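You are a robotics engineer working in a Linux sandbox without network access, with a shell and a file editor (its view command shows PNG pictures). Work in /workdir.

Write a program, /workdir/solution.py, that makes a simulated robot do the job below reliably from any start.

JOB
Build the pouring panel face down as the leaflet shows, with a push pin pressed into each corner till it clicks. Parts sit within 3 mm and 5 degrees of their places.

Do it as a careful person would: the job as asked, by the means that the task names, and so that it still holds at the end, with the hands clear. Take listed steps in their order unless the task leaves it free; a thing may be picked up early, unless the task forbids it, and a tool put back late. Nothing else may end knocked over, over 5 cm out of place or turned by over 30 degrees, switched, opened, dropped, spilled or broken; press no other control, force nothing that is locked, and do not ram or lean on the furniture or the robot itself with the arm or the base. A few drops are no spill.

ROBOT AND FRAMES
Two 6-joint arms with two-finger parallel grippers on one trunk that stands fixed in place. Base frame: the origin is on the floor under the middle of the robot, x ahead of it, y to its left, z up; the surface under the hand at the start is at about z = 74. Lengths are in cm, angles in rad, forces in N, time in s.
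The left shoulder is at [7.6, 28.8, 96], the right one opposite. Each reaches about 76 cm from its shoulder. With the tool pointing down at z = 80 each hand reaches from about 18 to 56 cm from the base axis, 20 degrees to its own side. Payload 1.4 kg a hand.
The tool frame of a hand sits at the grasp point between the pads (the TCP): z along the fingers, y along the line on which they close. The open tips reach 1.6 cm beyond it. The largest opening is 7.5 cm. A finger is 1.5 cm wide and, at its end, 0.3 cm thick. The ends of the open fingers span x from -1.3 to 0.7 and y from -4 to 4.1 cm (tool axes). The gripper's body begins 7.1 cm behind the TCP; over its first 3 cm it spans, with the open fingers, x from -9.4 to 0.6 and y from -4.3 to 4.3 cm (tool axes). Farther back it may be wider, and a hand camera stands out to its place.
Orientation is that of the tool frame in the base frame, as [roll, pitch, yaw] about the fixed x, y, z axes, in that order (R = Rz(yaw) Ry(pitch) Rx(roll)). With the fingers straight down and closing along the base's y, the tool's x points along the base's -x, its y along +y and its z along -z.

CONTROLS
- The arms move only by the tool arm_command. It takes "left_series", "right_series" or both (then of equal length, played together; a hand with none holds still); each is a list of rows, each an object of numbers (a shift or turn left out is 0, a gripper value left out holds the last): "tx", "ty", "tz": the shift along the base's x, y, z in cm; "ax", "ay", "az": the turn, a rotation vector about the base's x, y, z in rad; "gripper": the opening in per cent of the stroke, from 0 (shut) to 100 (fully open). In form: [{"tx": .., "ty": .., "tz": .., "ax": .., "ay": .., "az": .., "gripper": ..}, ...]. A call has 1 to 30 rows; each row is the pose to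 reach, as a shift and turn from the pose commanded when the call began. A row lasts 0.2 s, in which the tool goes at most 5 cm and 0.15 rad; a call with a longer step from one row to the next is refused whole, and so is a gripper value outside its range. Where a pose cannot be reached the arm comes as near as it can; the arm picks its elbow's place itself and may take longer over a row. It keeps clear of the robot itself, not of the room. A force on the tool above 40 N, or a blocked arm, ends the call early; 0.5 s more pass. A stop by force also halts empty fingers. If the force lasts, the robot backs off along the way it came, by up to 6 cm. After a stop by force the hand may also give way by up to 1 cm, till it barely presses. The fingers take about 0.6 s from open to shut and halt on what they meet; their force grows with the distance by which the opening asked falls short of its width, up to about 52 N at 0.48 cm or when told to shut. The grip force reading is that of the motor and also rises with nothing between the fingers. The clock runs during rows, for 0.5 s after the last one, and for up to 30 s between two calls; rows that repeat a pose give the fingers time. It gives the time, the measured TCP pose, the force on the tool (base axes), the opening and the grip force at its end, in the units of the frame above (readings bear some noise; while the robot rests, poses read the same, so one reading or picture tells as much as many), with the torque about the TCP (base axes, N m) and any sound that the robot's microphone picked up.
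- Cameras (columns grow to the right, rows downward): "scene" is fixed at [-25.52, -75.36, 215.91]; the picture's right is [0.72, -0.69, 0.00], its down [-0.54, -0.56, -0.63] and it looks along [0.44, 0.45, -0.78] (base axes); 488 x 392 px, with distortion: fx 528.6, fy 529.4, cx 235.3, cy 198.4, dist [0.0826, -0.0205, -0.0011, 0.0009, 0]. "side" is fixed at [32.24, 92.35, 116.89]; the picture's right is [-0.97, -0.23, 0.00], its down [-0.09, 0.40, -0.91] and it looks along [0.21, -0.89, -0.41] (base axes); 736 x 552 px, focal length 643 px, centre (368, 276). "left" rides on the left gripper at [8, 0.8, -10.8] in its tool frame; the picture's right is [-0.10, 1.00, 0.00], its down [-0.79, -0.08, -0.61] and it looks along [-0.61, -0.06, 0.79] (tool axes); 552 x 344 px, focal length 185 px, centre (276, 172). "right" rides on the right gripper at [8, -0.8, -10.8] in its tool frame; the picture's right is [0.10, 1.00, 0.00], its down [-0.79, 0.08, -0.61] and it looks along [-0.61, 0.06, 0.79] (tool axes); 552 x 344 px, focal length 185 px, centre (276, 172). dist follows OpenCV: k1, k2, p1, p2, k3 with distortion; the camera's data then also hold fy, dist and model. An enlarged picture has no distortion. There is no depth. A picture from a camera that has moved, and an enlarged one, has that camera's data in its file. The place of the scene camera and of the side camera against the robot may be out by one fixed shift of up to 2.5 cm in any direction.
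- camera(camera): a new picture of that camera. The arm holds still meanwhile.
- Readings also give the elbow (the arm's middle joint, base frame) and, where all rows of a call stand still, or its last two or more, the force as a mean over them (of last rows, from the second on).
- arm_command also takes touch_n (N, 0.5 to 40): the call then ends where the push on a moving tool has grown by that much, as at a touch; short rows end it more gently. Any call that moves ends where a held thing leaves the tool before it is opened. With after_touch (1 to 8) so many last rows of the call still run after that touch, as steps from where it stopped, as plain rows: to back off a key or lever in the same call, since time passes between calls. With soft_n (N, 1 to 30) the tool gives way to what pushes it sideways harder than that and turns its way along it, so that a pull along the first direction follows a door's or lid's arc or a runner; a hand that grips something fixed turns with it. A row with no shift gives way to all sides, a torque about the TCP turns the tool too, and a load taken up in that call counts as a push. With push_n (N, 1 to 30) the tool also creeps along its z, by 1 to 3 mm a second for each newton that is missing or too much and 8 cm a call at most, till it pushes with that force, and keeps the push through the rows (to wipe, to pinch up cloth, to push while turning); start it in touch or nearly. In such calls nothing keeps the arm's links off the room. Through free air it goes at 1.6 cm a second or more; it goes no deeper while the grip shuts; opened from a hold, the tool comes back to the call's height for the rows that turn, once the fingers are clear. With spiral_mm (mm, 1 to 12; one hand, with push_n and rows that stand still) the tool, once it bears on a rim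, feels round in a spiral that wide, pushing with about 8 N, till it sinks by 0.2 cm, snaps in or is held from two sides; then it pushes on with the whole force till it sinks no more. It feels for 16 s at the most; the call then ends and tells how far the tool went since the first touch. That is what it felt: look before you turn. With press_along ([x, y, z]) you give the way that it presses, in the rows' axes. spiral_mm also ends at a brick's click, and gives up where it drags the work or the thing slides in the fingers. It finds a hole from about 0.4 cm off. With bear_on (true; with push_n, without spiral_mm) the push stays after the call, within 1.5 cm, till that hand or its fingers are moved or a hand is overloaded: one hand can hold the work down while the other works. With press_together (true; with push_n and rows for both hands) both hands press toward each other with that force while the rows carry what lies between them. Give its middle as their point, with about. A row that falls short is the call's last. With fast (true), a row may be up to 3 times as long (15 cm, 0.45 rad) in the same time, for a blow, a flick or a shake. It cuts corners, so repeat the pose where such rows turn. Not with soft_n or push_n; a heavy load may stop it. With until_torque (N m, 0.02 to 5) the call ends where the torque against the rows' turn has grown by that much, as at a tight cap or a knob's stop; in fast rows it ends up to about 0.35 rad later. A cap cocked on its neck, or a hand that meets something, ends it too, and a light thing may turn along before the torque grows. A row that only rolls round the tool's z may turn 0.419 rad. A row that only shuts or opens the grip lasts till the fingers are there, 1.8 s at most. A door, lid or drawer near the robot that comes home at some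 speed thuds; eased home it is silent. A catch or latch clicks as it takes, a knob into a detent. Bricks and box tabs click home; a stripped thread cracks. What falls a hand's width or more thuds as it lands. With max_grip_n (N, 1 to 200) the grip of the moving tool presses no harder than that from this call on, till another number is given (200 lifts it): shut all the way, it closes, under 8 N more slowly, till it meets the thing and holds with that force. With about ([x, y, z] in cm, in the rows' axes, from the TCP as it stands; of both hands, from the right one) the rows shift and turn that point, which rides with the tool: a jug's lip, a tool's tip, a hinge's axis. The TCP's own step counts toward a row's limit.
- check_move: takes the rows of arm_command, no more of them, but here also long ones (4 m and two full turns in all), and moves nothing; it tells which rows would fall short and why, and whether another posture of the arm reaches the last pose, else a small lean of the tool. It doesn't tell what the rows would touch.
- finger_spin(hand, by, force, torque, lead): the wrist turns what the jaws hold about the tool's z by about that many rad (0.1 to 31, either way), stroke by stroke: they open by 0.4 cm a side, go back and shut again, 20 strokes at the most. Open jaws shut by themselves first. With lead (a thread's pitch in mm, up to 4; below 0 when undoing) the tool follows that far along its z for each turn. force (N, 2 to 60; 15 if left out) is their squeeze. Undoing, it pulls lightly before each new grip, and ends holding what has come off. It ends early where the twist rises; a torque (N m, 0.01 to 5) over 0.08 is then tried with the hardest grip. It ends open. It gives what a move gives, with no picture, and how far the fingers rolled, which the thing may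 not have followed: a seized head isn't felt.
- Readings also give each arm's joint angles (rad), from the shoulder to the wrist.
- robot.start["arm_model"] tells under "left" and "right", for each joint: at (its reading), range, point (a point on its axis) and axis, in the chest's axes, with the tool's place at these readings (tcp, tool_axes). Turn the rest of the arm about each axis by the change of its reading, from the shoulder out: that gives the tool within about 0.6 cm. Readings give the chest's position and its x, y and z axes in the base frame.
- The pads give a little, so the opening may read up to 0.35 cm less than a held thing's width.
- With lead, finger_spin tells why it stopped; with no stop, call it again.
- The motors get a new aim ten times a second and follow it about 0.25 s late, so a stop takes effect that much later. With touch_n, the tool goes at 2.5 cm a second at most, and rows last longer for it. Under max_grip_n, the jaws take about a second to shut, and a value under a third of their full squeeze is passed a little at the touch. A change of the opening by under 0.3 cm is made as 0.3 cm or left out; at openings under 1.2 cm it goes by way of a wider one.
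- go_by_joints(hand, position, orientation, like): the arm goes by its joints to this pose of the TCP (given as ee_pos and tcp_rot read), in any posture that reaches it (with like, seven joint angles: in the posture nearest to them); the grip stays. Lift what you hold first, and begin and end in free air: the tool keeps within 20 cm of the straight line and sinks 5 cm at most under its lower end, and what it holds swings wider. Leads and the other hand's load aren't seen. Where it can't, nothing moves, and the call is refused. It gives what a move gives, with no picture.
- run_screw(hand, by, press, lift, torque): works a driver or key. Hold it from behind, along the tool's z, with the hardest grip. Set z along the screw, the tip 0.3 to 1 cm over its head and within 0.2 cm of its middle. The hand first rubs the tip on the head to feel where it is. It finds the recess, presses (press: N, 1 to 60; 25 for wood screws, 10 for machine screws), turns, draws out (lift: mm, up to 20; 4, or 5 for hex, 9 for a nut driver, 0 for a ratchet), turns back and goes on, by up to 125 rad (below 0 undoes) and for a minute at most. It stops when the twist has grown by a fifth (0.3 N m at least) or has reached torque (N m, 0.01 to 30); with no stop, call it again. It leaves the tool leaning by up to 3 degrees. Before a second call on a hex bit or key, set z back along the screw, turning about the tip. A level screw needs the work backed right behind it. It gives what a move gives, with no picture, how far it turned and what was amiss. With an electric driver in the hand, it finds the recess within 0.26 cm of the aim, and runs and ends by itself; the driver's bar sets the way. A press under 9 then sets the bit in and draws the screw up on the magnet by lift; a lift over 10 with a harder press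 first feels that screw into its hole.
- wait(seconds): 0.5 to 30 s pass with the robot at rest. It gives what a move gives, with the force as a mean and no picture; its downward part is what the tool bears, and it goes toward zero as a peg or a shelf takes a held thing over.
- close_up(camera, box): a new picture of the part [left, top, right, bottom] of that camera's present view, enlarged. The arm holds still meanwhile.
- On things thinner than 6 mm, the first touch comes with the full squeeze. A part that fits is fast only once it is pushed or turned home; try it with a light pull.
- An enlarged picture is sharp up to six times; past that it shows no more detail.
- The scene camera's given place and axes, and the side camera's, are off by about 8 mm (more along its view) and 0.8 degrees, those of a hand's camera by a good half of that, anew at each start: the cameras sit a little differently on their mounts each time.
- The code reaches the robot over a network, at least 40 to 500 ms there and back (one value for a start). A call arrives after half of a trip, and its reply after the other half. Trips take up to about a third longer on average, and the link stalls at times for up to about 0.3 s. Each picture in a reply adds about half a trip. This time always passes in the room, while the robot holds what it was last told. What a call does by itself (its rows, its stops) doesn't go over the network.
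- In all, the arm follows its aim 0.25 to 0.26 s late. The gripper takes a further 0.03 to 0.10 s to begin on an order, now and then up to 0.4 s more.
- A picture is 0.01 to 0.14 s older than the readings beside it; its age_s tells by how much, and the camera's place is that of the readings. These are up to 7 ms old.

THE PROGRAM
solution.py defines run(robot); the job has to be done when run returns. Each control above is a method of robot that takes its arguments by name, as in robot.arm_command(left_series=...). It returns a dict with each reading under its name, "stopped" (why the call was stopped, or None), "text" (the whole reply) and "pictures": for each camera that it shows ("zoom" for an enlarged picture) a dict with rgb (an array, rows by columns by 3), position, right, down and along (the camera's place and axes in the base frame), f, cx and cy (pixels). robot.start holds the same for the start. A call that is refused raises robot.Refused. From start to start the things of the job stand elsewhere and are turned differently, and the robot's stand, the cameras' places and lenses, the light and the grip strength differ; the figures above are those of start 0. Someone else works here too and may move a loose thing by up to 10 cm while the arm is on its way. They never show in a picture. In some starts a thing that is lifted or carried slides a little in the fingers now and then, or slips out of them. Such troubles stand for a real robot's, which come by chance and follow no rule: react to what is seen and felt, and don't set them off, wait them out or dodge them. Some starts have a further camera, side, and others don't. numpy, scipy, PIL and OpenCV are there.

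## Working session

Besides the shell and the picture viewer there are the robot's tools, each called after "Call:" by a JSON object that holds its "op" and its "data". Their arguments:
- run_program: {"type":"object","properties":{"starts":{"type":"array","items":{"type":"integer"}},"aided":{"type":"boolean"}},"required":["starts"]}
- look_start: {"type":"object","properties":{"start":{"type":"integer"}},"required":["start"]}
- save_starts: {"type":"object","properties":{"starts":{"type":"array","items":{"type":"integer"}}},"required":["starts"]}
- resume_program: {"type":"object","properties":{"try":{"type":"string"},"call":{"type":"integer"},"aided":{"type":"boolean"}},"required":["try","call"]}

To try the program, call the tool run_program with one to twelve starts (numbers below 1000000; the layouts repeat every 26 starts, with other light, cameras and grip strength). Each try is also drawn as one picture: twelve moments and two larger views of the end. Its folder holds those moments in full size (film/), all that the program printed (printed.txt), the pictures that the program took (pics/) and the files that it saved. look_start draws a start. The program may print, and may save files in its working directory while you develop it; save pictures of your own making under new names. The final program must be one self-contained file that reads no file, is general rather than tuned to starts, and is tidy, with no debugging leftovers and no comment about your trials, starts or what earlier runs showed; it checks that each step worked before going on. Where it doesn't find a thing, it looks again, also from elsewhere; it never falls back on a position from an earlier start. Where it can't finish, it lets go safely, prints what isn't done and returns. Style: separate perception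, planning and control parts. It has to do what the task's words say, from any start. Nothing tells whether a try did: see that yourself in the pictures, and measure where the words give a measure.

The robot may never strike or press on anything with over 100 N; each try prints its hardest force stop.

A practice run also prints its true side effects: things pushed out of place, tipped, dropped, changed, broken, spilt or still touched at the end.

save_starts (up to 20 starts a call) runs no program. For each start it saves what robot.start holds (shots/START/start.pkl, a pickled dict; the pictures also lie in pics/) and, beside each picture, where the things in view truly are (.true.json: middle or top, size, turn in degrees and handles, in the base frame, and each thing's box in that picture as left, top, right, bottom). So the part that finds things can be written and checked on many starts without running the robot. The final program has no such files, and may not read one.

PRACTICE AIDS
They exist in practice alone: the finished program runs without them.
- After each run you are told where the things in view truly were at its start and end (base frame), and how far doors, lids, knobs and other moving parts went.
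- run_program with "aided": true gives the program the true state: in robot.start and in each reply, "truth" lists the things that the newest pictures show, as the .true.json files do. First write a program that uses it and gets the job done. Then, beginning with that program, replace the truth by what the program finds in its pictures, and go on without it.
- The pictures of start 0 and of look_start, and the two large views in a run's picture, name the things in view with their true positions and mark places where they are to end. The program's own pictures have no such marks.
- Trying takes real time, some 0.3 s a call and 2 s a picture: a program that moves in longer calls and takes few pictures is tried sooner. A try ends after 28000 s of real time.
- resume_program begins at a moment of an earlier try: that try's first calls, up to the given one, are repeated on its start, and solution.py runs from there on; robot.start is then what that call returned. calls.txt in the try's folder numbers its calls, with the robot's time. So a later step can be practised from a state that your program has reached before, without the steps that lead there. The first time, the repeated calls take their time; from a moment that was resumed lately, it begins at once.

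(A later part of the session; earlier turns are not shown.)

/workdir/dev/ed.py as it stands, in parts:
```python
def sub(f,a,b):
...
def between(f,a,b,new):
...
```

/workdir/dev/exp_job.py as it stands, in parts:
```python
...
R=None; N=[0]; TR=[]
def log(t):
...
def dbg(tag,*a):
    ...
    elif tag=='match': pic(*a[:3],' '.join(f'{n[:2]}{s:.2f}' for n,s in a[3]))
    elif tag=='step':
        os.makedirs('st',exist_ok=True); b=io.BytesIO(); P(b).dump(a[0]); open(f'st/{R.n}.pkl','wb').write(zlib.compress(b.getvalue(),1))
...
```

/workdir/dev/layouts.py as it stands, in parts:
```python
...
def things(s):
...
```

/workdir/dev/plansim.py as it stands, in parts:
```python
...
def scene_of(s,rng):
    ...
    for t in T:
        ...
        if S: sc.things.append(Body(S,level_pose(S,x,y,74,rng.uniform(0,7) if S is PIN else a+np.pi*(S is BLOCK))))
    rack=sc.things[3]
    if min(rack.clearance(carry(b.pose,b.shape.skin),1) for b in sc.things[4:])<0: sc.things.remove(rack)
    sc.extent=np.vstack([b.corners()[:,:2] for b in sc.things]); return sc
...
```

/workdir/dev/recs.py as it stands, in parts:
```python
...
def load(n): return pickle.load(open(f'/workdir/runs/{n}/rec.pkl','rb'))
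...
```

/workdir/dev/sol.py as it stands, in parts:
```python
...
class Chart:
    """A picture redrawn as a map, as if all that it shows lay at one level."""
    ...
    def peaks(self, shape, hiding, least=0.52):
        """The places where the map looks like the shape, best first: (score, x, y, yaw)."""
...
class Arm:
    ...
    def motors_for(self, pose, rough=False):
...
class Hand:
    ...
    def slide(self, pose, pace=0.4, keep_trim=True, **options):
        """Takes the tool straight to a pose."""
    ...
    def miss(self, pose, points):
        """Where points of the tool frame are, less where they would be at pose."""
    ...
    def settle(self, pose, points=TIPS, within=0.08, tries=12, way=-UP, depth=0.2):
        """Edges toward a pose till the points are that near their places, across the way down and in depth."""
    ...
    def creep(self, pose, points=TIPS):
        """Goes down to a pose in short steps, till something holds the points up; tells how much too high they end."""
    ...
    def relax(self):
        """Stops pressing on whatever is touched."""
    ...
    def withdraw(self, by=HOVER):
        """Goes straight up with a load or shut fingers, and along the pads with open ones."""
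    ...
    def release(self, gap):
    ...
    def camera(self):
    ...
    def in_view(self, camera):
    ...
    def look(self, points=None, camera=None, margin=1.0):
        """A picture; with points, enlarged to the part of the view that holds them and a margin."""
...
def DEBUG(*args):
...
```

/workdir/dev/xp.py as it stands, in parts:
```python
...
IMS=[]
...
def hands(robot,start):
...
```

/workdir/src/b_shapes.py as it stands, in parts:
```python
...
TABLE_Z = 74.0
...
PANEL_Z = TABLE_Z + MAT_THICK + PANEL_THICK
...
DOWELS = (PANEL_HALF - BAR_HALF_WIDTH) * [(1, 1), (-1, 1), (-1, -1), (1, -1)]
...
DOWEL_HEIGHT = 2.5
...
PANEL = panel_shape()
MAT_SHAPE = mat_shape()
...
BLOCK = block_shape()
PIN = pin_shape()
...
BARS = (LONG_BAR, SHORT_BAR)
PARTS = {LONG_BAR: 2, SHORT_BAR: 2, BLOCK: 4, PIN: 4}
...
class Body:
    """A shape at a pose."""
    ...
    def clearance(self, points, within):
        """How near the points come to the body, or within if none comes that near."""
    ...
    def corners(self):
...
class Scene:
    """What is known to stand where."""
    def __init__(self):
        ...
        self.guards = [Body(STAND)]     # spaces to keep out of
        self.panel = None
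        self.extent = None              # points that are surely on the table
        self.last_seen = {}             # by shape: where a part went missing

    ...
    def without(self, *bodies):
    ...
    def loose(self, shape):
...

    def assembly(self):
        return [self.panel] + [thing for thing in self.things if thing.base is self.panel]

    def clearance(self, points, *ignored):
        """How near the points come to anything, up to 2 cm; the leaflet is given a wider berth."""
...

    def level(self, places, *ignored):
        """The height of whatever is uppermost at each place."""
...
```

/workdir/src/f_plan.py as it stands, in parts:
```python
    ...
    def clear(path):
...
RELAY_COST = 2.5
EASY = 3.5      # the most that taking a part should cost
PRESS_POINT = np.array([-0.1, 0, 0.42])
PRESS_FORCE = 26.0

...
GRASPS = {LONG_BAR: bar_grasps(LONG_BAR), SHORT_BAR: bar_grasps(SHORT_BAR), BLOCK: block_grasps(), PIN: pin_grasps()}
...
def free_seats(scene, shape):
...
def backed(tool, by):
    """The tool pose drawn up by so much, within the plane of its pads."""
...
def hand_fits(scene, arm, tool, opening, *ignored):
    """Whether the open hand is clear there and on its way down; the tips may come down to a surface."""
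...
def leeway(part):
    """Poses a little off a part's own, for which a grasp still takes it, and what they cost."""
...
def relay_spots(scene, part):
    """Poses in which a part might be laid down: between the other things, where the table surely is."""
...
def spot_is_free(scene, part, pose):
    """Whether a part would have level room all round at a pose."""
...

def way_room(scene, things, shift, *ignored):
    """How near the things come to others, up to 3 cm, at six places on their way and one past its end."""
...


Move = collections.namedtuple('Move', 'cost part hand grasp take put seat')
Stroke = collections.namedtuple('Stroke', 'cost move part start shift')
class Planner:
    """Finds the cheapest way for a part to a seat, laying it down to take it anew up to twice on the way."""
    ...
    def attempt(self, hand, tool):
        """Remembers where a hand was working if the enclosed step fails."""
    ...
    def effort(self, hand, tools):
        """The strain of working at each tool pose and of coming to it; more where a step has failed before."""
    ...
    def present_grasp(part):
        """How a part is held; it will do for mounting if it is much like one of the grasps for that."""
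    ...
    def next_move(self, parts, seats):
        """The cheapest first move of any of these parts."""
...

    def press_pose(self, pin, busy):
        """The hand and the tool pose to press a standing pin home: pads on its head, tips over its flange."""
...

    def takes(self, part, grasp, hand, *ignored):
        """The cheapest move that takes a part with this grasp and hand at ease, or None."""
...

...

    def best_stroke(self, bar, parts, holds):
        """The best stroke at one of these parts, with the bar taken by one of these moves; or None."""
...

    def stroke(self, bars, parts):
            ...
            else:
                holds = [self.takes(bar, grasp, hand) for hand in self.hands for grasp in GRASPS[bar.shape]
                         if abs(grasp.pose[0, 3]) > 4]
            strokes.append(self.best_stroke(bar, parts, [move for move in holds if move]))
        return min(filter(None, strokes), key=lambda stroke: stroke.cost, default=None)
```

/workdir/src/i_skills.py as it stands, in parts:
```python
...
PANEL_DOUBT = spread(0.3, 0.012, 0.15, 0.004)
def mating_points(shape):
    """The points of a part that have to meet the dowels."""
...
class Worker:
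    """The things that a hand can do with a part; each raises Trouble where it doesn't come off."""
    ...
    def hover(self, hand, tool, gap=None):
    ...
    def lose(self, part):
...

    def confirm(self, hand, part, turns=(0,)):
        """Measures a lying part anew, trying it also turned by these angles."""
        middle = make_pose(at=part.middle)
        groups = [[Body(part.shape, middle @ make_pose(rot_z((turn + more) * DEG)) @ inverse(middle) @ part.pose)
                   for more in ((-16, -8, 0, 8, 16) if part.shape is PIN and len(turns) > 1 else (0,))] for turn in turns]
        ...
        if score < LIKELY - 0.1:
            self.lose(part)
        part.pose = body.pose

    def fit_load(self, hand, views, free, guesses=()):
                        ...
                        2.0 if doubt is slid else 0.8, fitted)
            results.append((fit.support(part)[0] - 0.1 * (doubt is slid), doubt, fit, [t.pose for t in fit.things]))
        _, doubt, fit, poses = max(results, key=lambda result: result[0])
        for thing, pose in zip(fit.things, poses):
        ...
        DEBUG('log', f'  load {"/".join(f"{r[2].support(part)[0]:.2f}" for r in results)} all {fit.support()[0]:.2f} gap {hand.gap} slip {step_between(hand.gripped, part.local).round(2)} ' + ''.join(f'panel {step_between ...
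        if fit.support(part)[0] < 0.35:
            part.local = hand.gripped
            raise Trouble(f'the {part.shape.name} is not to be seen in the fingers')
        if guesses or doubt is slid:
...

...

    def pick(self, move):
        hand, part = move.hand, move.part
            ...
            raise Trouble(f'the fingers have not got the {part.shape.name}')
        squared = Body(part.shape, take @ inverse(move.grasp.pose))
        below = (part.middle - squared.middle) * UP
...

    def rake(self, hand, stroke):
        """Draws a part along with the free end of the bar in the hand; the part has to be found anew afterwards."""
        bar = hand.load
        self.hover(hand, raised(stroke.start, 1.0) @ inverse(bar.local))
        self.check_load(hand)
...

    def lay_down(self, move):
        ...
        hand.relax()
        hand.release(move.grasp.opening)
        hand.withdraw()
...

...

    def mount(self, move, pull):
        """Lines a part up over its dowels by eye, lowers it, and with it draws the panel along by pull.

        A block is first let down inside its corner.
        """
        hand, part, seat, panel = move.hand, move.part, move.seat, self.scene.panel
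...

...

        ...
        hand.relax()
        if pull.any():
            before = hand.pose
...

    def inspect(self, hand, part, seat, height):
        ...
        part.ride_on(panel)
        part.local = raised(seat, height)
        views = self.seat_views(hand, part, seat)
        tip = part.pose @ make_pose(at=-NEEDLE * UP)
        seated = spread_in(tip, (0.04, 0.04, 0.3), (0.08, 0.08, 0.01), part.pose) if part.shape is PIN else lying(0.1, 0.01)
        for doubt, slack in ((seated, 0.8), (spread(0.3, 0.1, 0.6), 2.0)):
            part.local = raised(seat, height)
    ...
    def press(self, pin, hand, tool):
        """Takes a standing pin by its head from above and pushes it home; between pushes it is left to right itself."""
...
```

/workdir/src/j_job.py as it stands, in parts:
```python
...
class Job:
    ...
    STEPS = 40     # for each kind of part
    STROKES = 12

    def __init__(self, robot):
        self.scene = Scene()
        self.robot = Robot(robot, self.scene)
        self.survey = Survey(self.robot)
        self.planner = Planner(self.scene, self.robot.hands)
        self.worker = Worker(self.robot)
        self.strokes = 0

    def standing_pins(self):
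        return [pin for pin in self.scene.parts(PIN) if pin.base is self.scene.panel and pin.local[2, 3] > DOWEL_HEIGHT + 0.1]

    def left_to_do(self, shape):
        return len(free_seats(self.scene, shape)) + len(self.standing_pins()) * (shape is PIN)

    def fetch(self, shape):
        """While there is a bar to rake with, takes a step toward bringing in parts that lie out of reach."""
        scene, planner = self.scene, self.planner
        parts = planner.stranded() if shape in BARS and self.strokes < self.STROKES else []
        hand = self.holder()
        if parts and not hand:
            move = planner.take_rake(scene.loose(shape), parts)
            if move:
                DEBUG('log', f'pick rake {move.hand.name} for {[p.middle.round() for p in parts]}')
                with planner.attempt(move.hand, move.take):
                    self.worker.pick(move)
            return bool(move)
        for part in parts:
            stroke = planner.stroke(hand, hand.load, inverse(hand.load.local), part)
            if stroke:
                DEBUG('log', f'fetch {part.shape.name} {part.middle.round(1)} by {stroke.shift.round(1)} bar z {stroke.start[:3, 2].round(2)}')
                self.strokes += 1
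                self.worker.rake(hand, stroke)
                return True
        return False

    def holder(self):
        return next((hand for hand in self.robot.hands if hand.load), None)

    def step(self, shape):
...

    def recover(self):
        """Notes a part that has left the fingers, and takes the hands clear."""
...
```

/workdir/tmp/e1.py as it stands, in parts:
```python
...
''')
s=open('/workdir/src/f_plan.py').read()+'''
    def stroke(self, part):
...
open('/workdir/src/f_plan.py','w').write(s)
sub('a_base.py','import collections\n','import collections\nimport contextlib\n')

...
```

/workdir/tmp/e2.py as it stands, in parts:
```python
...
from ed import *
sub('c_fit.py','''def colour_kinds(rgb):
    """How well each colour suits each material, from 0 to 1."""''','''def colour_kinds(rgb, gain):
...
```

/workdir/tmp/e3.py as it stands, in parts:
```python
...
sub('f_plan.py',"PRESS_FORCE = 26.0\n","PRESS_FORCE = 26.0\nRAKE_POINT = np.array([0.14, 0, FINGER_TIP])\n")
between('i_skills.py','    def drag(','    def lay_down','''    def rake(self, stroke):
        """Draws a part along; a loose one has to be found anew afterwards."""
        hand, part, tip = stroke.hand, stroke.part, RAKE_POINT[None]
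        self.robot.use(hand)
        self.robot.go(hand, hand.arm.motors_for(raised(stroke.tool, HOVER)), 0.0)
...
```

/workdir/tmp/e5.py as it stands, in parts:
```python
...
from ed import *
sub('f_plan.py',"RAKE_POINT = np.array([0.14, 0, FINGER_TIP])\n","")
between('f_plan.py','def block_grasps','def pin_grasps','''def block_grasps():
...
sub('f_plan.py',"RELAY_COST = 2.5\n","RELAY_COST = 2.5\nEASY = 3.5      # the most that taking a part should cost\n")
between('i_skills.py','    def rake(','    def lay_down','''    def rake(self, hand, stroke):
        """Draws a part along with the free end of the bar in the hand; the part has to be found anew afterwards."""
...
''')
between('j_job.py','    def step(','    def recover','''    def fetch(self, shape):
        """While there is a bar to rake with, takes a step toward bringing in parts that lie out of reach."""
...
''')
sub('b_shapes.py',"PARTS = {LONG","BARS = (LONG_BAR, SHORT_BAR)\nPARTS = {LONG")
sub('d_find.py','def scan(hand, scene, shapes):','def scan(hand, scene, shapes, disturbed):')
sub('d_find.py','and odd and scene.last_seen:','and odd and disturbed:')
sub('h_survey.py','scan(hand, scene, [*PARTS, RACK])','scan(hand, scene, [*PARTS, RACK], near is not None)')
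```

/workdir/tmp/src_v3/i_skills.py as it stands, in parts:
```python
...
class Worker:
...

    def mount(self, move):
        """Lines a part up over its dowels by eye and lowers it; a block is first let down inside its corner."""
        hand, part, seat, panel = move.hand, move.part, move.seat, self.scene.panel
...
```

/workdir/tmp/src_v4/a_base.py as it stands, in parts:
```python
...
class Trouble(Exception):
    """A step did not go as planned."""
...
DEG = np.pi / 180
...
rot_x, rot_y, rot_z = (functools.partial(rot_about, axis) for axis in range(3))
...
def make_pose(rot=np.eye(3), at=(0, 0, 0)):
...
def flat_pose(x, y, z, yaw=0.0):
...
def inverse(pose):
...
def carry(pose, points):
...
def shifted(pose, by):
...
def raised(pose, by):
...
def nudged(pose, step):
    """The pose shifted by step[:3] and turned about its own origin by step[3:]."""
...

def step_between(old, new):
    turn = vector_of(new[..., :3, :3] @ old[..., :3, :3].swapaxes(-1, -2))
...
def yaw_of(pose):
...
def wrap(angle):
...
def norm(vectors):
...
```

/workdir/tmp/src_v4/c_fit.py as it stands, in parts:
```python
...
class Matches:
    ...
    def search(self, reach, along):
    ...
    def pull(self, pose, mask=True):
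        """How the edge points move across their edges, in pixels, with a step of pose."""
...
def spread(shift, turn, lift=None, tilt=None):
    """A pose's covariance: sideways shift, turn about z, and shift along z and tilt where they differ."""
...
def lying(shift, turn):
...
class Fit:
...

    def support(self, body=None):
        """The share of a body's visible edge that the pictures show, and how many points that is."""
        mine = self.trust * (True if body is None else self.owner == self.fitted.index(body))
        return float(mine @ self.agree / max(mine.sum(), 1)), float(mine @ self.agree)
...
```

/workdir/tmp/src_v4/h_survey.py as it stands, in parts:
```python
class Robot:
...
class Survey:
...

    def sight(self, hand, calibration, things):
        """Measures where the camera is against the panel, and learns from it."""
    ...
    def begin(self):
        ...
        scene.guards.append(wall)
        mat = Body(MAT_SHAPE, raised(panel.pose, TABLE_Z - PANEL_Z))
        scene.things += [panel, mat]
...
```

```bash
cd /workdir; export OMP_NUM_THREADS=1 OPENBLAS_NUM_THREADS=1; python3 - <<'E'
import sys; sys.path.insert(0,'dev')
from ed import *
sub('a_base.py','''def step_between(old, new):''','''def swung(pose, middle, angle):
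    """The pose turned about the upright through a point."""
    return make_pose(rot_z(angle), middle) @ shifted(pose, -middle)


def step_between(old, new):''')
sub('b_shapes.py','''        self.panel = None
''','''        self.panel = self.mat = None
        self.panel_lost = False
''')
sub('b_shapes.py','''    def assembly(self):''','''    def lying(self):
        return [thing for thing in self.things if thing.shape in PARTS and thing.base is None]

    def assembly(self):''')
sub('c_fit.py','''    def support(self, body=None):
        """The share of a body's visible edge that the pictures show, and how many points that is."""
        mine = self.trust * (True if body is None else self.owner == self.fitted.index(body))''','''    def support(self, *bodies):
        """The share of these bodies' (or all) visible edges that the pictures show, and how many points that is."""
        mine = self.trust * np.isin(self.owner, [self.fitted.index(body) for body in bodies or self.fitted])''')
between('f_plan.py','    def takes(self, part','    def best_stroke','''    def takes(self, part, *ignored):
        """The moves that take a part at ease, one for each hand and grasp that will do; the cheapest first."""
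        grasps = GRASPS[part.shape]
        starts, start_cost = leeway(part)
        tools = starts @ np.array([grasp.pose for grasp in grasps])[:, None]
        costs = np.array([self.effort(hand, tools) for hand in self.hands]) + start_cost
        costs += [[grasp.cost / 2] for grasp in grasps]
        costs[:, [grasp.exact for grasp in grasps], 1:] = np.inf
        while costs.min() < EASY:
            side, kind, start = best = np.unravel_index(costs.argmin(), costs.shape)
            move = Move(costs[best], part, self.hands[side], grasps[kind], tools[kind, start], part.pose, None)
            costs[best] = np.inf
            if hand_fits(self.scene, move.hand.arm, move.take, move.grasp.opening, part, *ignored):
                costs[side, kind] = np.inf
                yield move

    def within_reach(self, shape, pose):
        """Whether a part could be taken at a pose with a little to spare, once the other parts are out of the way."""
        return any(self.takes(Body(shape, shifted(pose, (SPARE_REACH, 0, 0))), *self.scene.lying()))

    def stranded(self):
        return [part for part in self.scene.lying() if not self.within_reach(part.shape, part.pose)]

    def distance(self, place):
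        """How far a place is from the nearer arm."""
        return min(norm((place - hand.arm.root)[:2]) for hand in self.hands)

    def rake_shifts(self, part, bar):
        """The shifts that would bring a part nearer or into reach, however it turns; each with what it gains."""
        near_enough, turns = (55, (-10, 10)) if part.shape in BARS else (61, (0, 45, 90, 135))
        found, skin = [], carry(part.pose, part.shape.skin[::3])
        for yaw, length in itertools.product(np.arange(0, 360, 12) * DEG, (3, 6, 9, 12)):
            shift = length * rot_z(yaw)[:, 0]
            before, after = (max(self.distance(part.middle + way), near_enough) for way in (0, shift))
            room = [self.scene.room(skin + share * shift, part, bar) for share in np.arange(7) / 5.5]
            if after < before + 0.5 and min(room) > min(room[0], 0.6) - 0.1:
                poses = shifted(swung(part.pose, part.middle, np.array(turns) * DEG), shift)
                gain = before - after + 3 * np.mean([self.within_reach(part.shape, pose) for pose in poses]) - 0.1 * length
                found += [(gain, shift)] if gain > 1 else []
        return found

''')
between('f_plan.py','''                holds = [self.takes(bar, grasp''','''        return min(filter''','''                holds = [move for move in self.takes(bar) if abs(move.grasp.pose[0, 3]) > 4]
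            strokes.append(self.best_stroke(bar, parts, holds))
''')
between('f_plan.py','def way_room','Move = collections','')
sub('f_plan.py','''EASY = 3.5      # the most that taking a part should cost
''','''EASY = 3.5      # the most that taking a part should cost
SPARE_REACH = 0.6
''')
sub('b_shapes.py','''    def level(self, places''','''    def room(self, points, *ignored):
        """How near the points come to a thing other than the table and the mat, up to 2 cm."""
        return min(thing.clearance(points, 2.0) for thing in self.without(self.mat, *ignored))

    def level(self, places''')
open('src/f_plan.py','a').write('''
    def panel_goal(self):
        """Where to draw the panel, or None: on its mat, and so near that the far pins can be pressed firmly."""
        scene, panel = self.scene, self.scene.panel
        far = max(self.distance(dowel) for dowel in carry(scene.mat.pose, DOWELS @ np.eye(2, 3)))
        step = step_between(panel.pose, shifted(scene.mat.pose, (-np.clip(far - 54.5, 0, 4.2), 0, PANEL_Z - TABLE_Z)))
        goal, assembly = panel.pose, scene.assembly()
        needed = min(scene.room(carry(goal, PANEL.skin), *assembly), 0.5) - 0.1
        for pose in (nudged(panel.pose, share * step) for share in np.linspace(0.1, 1, 10)):
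            if scene.room(carry(pose, PANEL.skin), *assembly) < needed:
                break
            goal = pose
        return goal if norm(carry(goal, PANEL.skin) - carry(panel.pose, PANEL.skin)).max() > 2 else None

    def panel_move(self, goal):
        """The move that draws the panel to a goal by one of the bars on it, or None."""
        options = []
        for bar in [thing for thing in self.scene.assembly() if thing.shape in BARS]:
            for move in self.takes(bar):
                tool = goal @ inverse(self.scene.panel.pose) @ move.take
                cost = move.cost + self.effort(move.hand, tool) + 0.1 * abs(move.grasp.pose[0, 3])
                if np.isfinite(cost) and hand_fits(self.scene, move.hand.arm, tool, move.grasp.opening, *self.scene.assembly()):
                    options.append(move._replace(cost=cost, put=goal))
        return min(options, key=lambda move: move.cost, default=None)
''')
# survey
sub('h_survey.py','''        mat = Body(MAT_SHAPE,''','''        mat = scene.mat = Body(MAT_SHAPE,''')
sub('h_survey.py','''    def sight(self, hand, calibration, things):''','''    def find_panel_again(self, hand):
        """Looks for the panel, with the parts on it, around the place where it was."""
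        scene, panel = self.scene, self.scene.panel
        before = panel.pose
        for aside in ((0, 0, 0), (-6, 8, 0), (-6, -8, 0), (8, 0, 0)):
            chart = Chart(self.overview(hand, before[:3, 3] + aside), PANEL_Z + 0.5)
            for _, x, y, yaw in chart.peaks(PANEL, hand.in_view(chart.view.camera), 0.4)[:2]:
                panel.pose = flat_pose(x, y, PANEL_Z, yaw_of(before) + wrap(2 * (yaw - yaw_of(before))) / 2)
                view = hand.look(panel.corners(), margin=3.0)
                fit = align([view], scene.things, {panel: spread(1.2, 0.08, 0.2, 0.004)}, 3.5, scene.assembly())
                DEBUG('view', view, scene.assembly(), scene.things, f'refind {fit.support()[0]:.2f}')
                if fit.support()[0] > 0.52 and fit.support()[1] > 60:
                    scene.panel_lost = False
                    return
            panel.pose = before
        raise Trouble('the panel is not to be found')

    def sight(self, hand, calibration, things):''')
# skills
sub('i_skills.py','''    def confirm(self, hand, part, turns=(0,)):
        """Measures a lying part anew, trying it also turned by these angles."""
        middle = make_pose(at=part.middle)
        groups = [[Body(part.shape, middle @ make_pose(rot_z((turn + more) * DEG)) @ inverse(middle) @ part.pose)''','''    def check_panel(self, fit, *ignored):
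        if fit.support(*(thing for thing in self.scene.assembly() if thing not in ignored))[0] < 0.42:
            self.scene.panel_lost = True
            raise Trouble('the panel is not where it was')

    def measure_panel(self, hand, doubt, slack):
        scene = self.scene
        view = hand.look(scene.panel.corners())
        fit = align([view], scene.things, {scene.panel: doubt}, slack, scene.assembly())
        DEBUG('view', view, scene.assembly(), scene.things, f'panel {fit.support()[0]:.2f}')
        DEBUG('log', f'  panel {fit.support()[0]:.2f} at {scene.panel.pose[:3, 3]} {np.degrees(yaw_of(scene.panel.pose)):.1f}')
        self.check_panel(fit)

    def confirm(self, hand, part, turns=(0,)):
        """Measures a lying part anew, trying it also turned by these angles."""
        groups = [[Body(part.shape, swung(part.pose, part.middle, (turn + more) * DEG))''')
sub('i_skills.py','''            results.append((fit.support(part)[0] - 0.1 * (doubt is slid), doubt, fit, [t.pose for t in fit.things]))
''','''            deeper = (part.middle - carry(hand.pose @ local, np.mean(part.shape.bounds, 0))) @ views[0].camera.pose[:3, 2]
            score = fit.support(part)[0] - (0.1 + 0.15 * abs(deeper) * (part.shape is PIN)) * (doubt is slid)
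            results.append((score, doubt, fit, [thing.pose for thing in fit.things]))
''')
sub('i_skills.py','''        if fit.support(part)[0] < 0.35:
            part.local = hand.gripped
''','''        if free:
            self.check_panel(fit)
        if fit.support(part)[0] < 0.35:
            part.local = hand.gripped
''')
between('i_skills.py','    def pick(self, move):','        squared = Body','''    def close_on(self, move, take):
        """Goes down to a pose from just above it, and grips there."""
        hand, name = move.hand, move.part.shape.name
        hand.slide(backed(take, 2.2))
        hand.settle(backed(take, 2.2), within=0.25, depth=0.4)
        if hand.creep(take) > 0.6:
            raise Trouble(f'the fingers do not get down to the {name}')
        hand.settle(take, within=0.15, tries=5, depth=0.12)
        hand.grip(0)
        DEBUG('log', f'  grip {hand.gap} of {move.grasp.width:.1f} miss {hand.miss(take, hand.TIPS)[0].round(2)} z {take[:3, 2].round(2)} y {take[:3, 1].round(2)}')
        if not -0.7 < hand.gap - move.grasp.width < 0.5:
            hand.grip(move.grasp.opening)
            raise Trouble(f'the fingers have not got the {name}')

    def draw_panel(self, move):
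        """Takes hold of a bar on the panel, and by it slides the panel to a new pose."""
        hand, panel = move.hand, self.scene.panel
        grip = inverse(panel.pose) @ move.take
        self.hover(hand, move.take, move.grasp.opening)
        self.measure_panel(hand, PANEL_DOUBT, 1.5)
        self.close_on(move, panel.pose @ grip)
        before = hand.pose
        hand.creep(move.put @ grip)
        hand.relax()
        moved = hand.pose @ inverse(before) @ panel.pose
        panel.pose = flat_pose(*moved[:2, 3], PANEL_Z, yaw_of(moved))
        hand.grip(move.grasp.opening)
        hand.withdraw()
        self.measure_panel(hand, spread(0.7, 0.04, 0.15, 0.004), 2.5)

    def pick(self, move):
        hand, part = move.hand, move.part
        grasp = inverse(part.pose) @ move.take
        self.hover(hand, move.take, move.grasp.opening)
        self.confirm(hand, part, {PIN: (0, 180), BLOCK: (0, 90, 180, 270)}.get(part.shape, (0,)))
        change = step_between(move.take, part.pose @ grasp)
        if norm(change[:3]) > 1.0 or norm(change[3:]) > 0.15:
            return
        hand.slide(backed(part.pose @ grasp, 2.6))
        self.confirm(hand, part)
        take = part.pose @ grasp
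        self.close_on(move, take)
''')
sub('i_skills.py','''    def rake(self, hand, stroke):
        """Draws a part along with the free end of the bar in the hand; the part has to be found anew afterwards."""
        bar = hand.load
''','''    def rake(self, stroke):
        """Draws a part along with the free end of the bar in the hand; the part has to be found anew afterwards."""
        hand, bar = stroke.move.hand, stroke.move.part
''')
sub('i_skills.py','''    def mount(self, move, pull):
        """Lines a part up over its dowels by eye, lowers it, and with it draws the panel along by pull.

        A block is first let down inside its corner.
        """''','''    def mount(self, move):
        """Lines a part up over its dowels by eye and lowers it; a block is first let down inside its corner."""''')
between('i_skills.py','''        if pull.any():''','''        hand.release(move.grasp.opening)''','')
sub('i_skills.py','''        else:
            self.lose(part)
        aside, above''','''        else:
            part.local = raised(seat, height)
            self.check_panel(fit, part)
            self.lose(part)
        aside, above''')
# job
between('j_job.py','    STROKES = 12','    def recover(self):','''    STROKES = 12
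    DRAWS = 5

    def __init__(self, robot):
        self.scene = Scene()
        self.robot = Robot(robot, self.scene)
        self.survey = Survey(self.robot)
        self.planner = Planner(self.scene, self.robot.hands)
        self.worker = Worker(self.robot)
        self.strokes = self.draws = 0

    def holder(self):
        return next((hand for hand in self.robot.hands if hand.load), None)

    def standing_pins(self):
        return [pin for pin in self.scene.parts(PIN) if pin.base is self.scene.panel and pin.local[2, 3] > DOWEL_HEIGHT + 0.1]

    def left_to_do(self, shape):
        return len(free_seats(self.scene, shape)) + len(self.standing_pins()) * (shape is PIN)

    def find_missing(self, shape):
        scene = self.scene
        if scene.panel_lost:
            self.survey.find_panel_again(self.robot.out[-1])
        scene.panel.pose = flat_pose(*scene.panel.pose[:2, 3], PANEL_Z, yaw_of(scene.panel.pose))
        for kind, count in PARTS.items():
            if len(scene.parts(kind)) < count and (kind in scene.last_seen or (kind is shape and not scene.loose(kind))):
                self.survey.search({kind: count}, scene.last_seen.pop(kind, None))

    def place_panel(self):
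        """Draws the panel to where it can be worked on, if it lies elsewhere; tells whether it did."""
        goal = None if self.holder() or self.draws == self.DRAWS else self.planner.panel_goal()
        move = None if goal is None else self.planner.panel_move(goal)
        if move:
            DEBUG('log', f'pull {move.hand.name} from {self.scene.panel.pose[:2, 3]} to {goal[:2, 3]}')
            self.draws += 1
            with self.planner.attempt(move.hand, move.take):
                self.worker.draw_panel(move)
        return bool(move)

    def press_pin(self):
        """Presses a pin home, if one stands ready; tells whether it did."""
        pins = [] if self.holder() else self.standing_pins()
        if pins:
            DEBUG('log', 'press')
            hand, tool = self.planner.press_pose(pins[0], self.robot.out[-1])
            with self.planner.attempt(hand, tool):
                self.worker.press(pins[0], hand, tool)
        return bool(pins)

    def fetch(self, shape):
        """While there is a bar to rake with, takes a step to bring in a part that is out of reach; tells whether it did."""
        holder, planner = self.holder(), self.planner
        parts = planner.stranded() if shape in BARS and self.strokes < self.STROKES else []
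        stroke = planner.stroke([holder.load] if holder else self.scene.loose(shape), parts) if parts else None
        if stroke and holder:
            DEBUG('log', f'fetch {stroke.part.shape.name} {stroke.part.middle.round(1)} by {stroke.shift.round(1)} bar x {stroke.start[:3, 0].round(2)} z {stroke.start[:3, 2].round(2)}')
            self.strokes += 1
            self.worker.rake(stroke)
        elif stroke:
            DEBUG('log', f'pick rake {stroke.move.hand.name} for {[p.middle.round() for p in parts]}')
            with planner.attempt(stroke.move.hand, stroke.move.take):
                self.worker.pick(stroke.move)
        return bool(stroke)

    def bring(self, shape):
        """Takes the next step on a part's way to its seat; a panel that has to be drawn gets its handiest bar first."""
        scene, planner, worker, holder = self.scene, self.planner, self.worker, self.holder()
        seats = free_seats(scene, shape)
        if len(scene.assembly()) == 1 and planner.panel_goal() is not None:
            seats = [min(seats, key=lambda seat: abs((scene.panel.pose @ seat)[0, 0, 3] - HANDY_X))]
        move = planner.next_move([holder.load] if holder else scene.loose(shape), seats)
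        if move is None and holder:
            move = planner.put_aside(holder.load)
        if move is None:
            raise Trouble(f'there is no way for a {shape.name}')
        DEBUG('log', f'{"pick" if not holder else "lay" if move.seat is None else "mount"} {shape.name} {move.hand.name} cost {move.cost:.1f} from {move.part.middle.round()} to {move.put[:3, 3].round()} relay {move.seat is None} q {move.hand.arm.motors_for(move.put @ move.grasp.pose).round(2)}')
        with planner.attempt(move.hand, move.put @ move.grasp.pose if holder else move.take):
            if not holder:
                worker.pick(move)
            elif move.seat is None:
                worker.lay_down(move)
            else:
                worker.mount(move)

    def step(self, shape):
        self.find_missing(shape)
        if not (self.press_pin() or self.place_panel() or self.fetch(shape)):
            self.bring(shape)

''')
sub('f_plan.py','SPARE_REACH = 0.6\n','SPARE_REACH = 0.6\nHANDY_X = 42.0\n')
sub('f_plan.py','''    def press_pose(self, pin, busy):''','''    def put_aside(self, part):
        """The easiest move that lays a held part down, or None."""
        hand, grasp, spots = part.base, self.present_grasp(part), relay_spots(self.scene, part)
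        costs = self.effort(hand, spots @ grasp.pose) + 0.01 * norm(spots[:, :3, 3] - part.middle)
        for k in np.argsort(costs)[:np.isfinite(costs).sum()]:
            if spot_is_free(self.scene, part, spots[k]) and hand_fits(self.scene, hand.arm, spots[k] @ grasp.pose, grasp.opening, part):
                return Move(costs[k], part, hand, grasp, None, spots[k], None)
        return None

    def press_pose(self, pin, busy):''')
sub('dev/plansim.py',"    rack=sc.things[3]\n","    rack=sc.things[3]; sc.mat=sc.things[1]\n")
sub('dev/exp_job.py',"    elif tag=='step':","""    elif tag=='stage':
        hand,st,what=a; IMS.clear(); side(R,st.part.middle+st.shift/2,13,'scene',f'{R.n} {what}'); os.makedirs('v',exist_ok=True); cv2.imwrite(f'v/{R.n:04d}_s.jpg',IMS.pop())
        ends=carry(hand.load.pose,mating_points(hand.load.shape)); goal=carry(shifted(st.start,st.shift*(what!='touch')),mating_points(hand.load.shape)); log(f'  {what} miss {(ends-goal).round(1).tolist()}')
    elif tag=='step':""")
E
python3 dev/build.py exp_job; cd dev; (timeout 280 python3 plansim2.py 0 13 14 1 2 3 > ../tmp/o1.txt 2>&1 &) ; timeout 280 python3 plansim2.py 17 19 20 22 10 12 > ../tmp/o2.txt 2>&1; sleep 25; cat ../tmp/o1.txt ../tmp/o2.txt
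```

```text
0 t0 [('push', 75)]
  | lr x9 lean15 t8 p[-11   5]>65 roll59 slope6 c-12.2 LEFT [] 8
13 t0 [('long', 65), ('push', 72)]
  | ll x8 lean35 t11 l[-3 -9]>59 roll-30 slope6 c-7.0 l[-1 -3]>58 roll-10 slope6 c-5.8
  | sr x7 lean25 t43 p[-6  0]>67 roll-59 slope-6 c-7.8 LEFT [] 43
17 t0 [('corn', 71), ('push', 74)]
  | sr x7 lean25 t17 c[-12  -2]>60 roll55 slope-18 c-11.5 p[-7  5]>67 roll-58 slope-12 c-7.6 LEFT [] 18
19 t0 [('corn', 73), ('push', 74)]
  | ll x9 lean45 t13 c[-4 11]>66 roll-28 slope-18 c-7.3 p[ -4 -11]>68 roll-39 slope-12 c-5.6 p[-2 -6]>65 roll-49 slope-12 c-4.6 LEFT [] 15
20 t0 [('corn', 72)]
  | sr x7 lean45 t4 c[-5 -8]>67 roll29 slope-12 c-5.8 LEFT [] 5
22 t0 [('corn', 70)]
  | sr x7 lean45 t3 c[-2 -3]>68 roll-20 slope12 c-2.2 c[ 0 -3]>68 roll0 slope18 c-2.7 LEFT [('corn', 68)] 4
10 t0 [('shor', 67)]
  | ll x9 lean35 t3 s[-11  -5]>55 roll58 slope-12 c-13.1 LEFT [] 4
12 t0 [('push', 73)]
  | ll x9 lean45 t7 p[-6 -7]>66 roll58 slope-12 c-7.0 LEFT [] 7
```

```bash
cd /workdir; tail -4 tmp/o1.txt; pkill -f plansim2; echo 6 > dev/maxtr.txt; python3 -m pyflakes dev/sol.py 2>&1 | head
```

```text
  | sr x7 lean25 t43 p[-6  0]>67 roll-59 slope-6 c-7.8 LEFT [] 43
14 t0 [('corn', 74), ('push', 68)]
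  | ll x9 lean45 t10 p[-1 -3]>67 roll-50 slope-6 c-3.8 LEFT [('corn', 74)] 27
1 t0 [] LEFT [] 0
python3.13: No module named pyflakes
```

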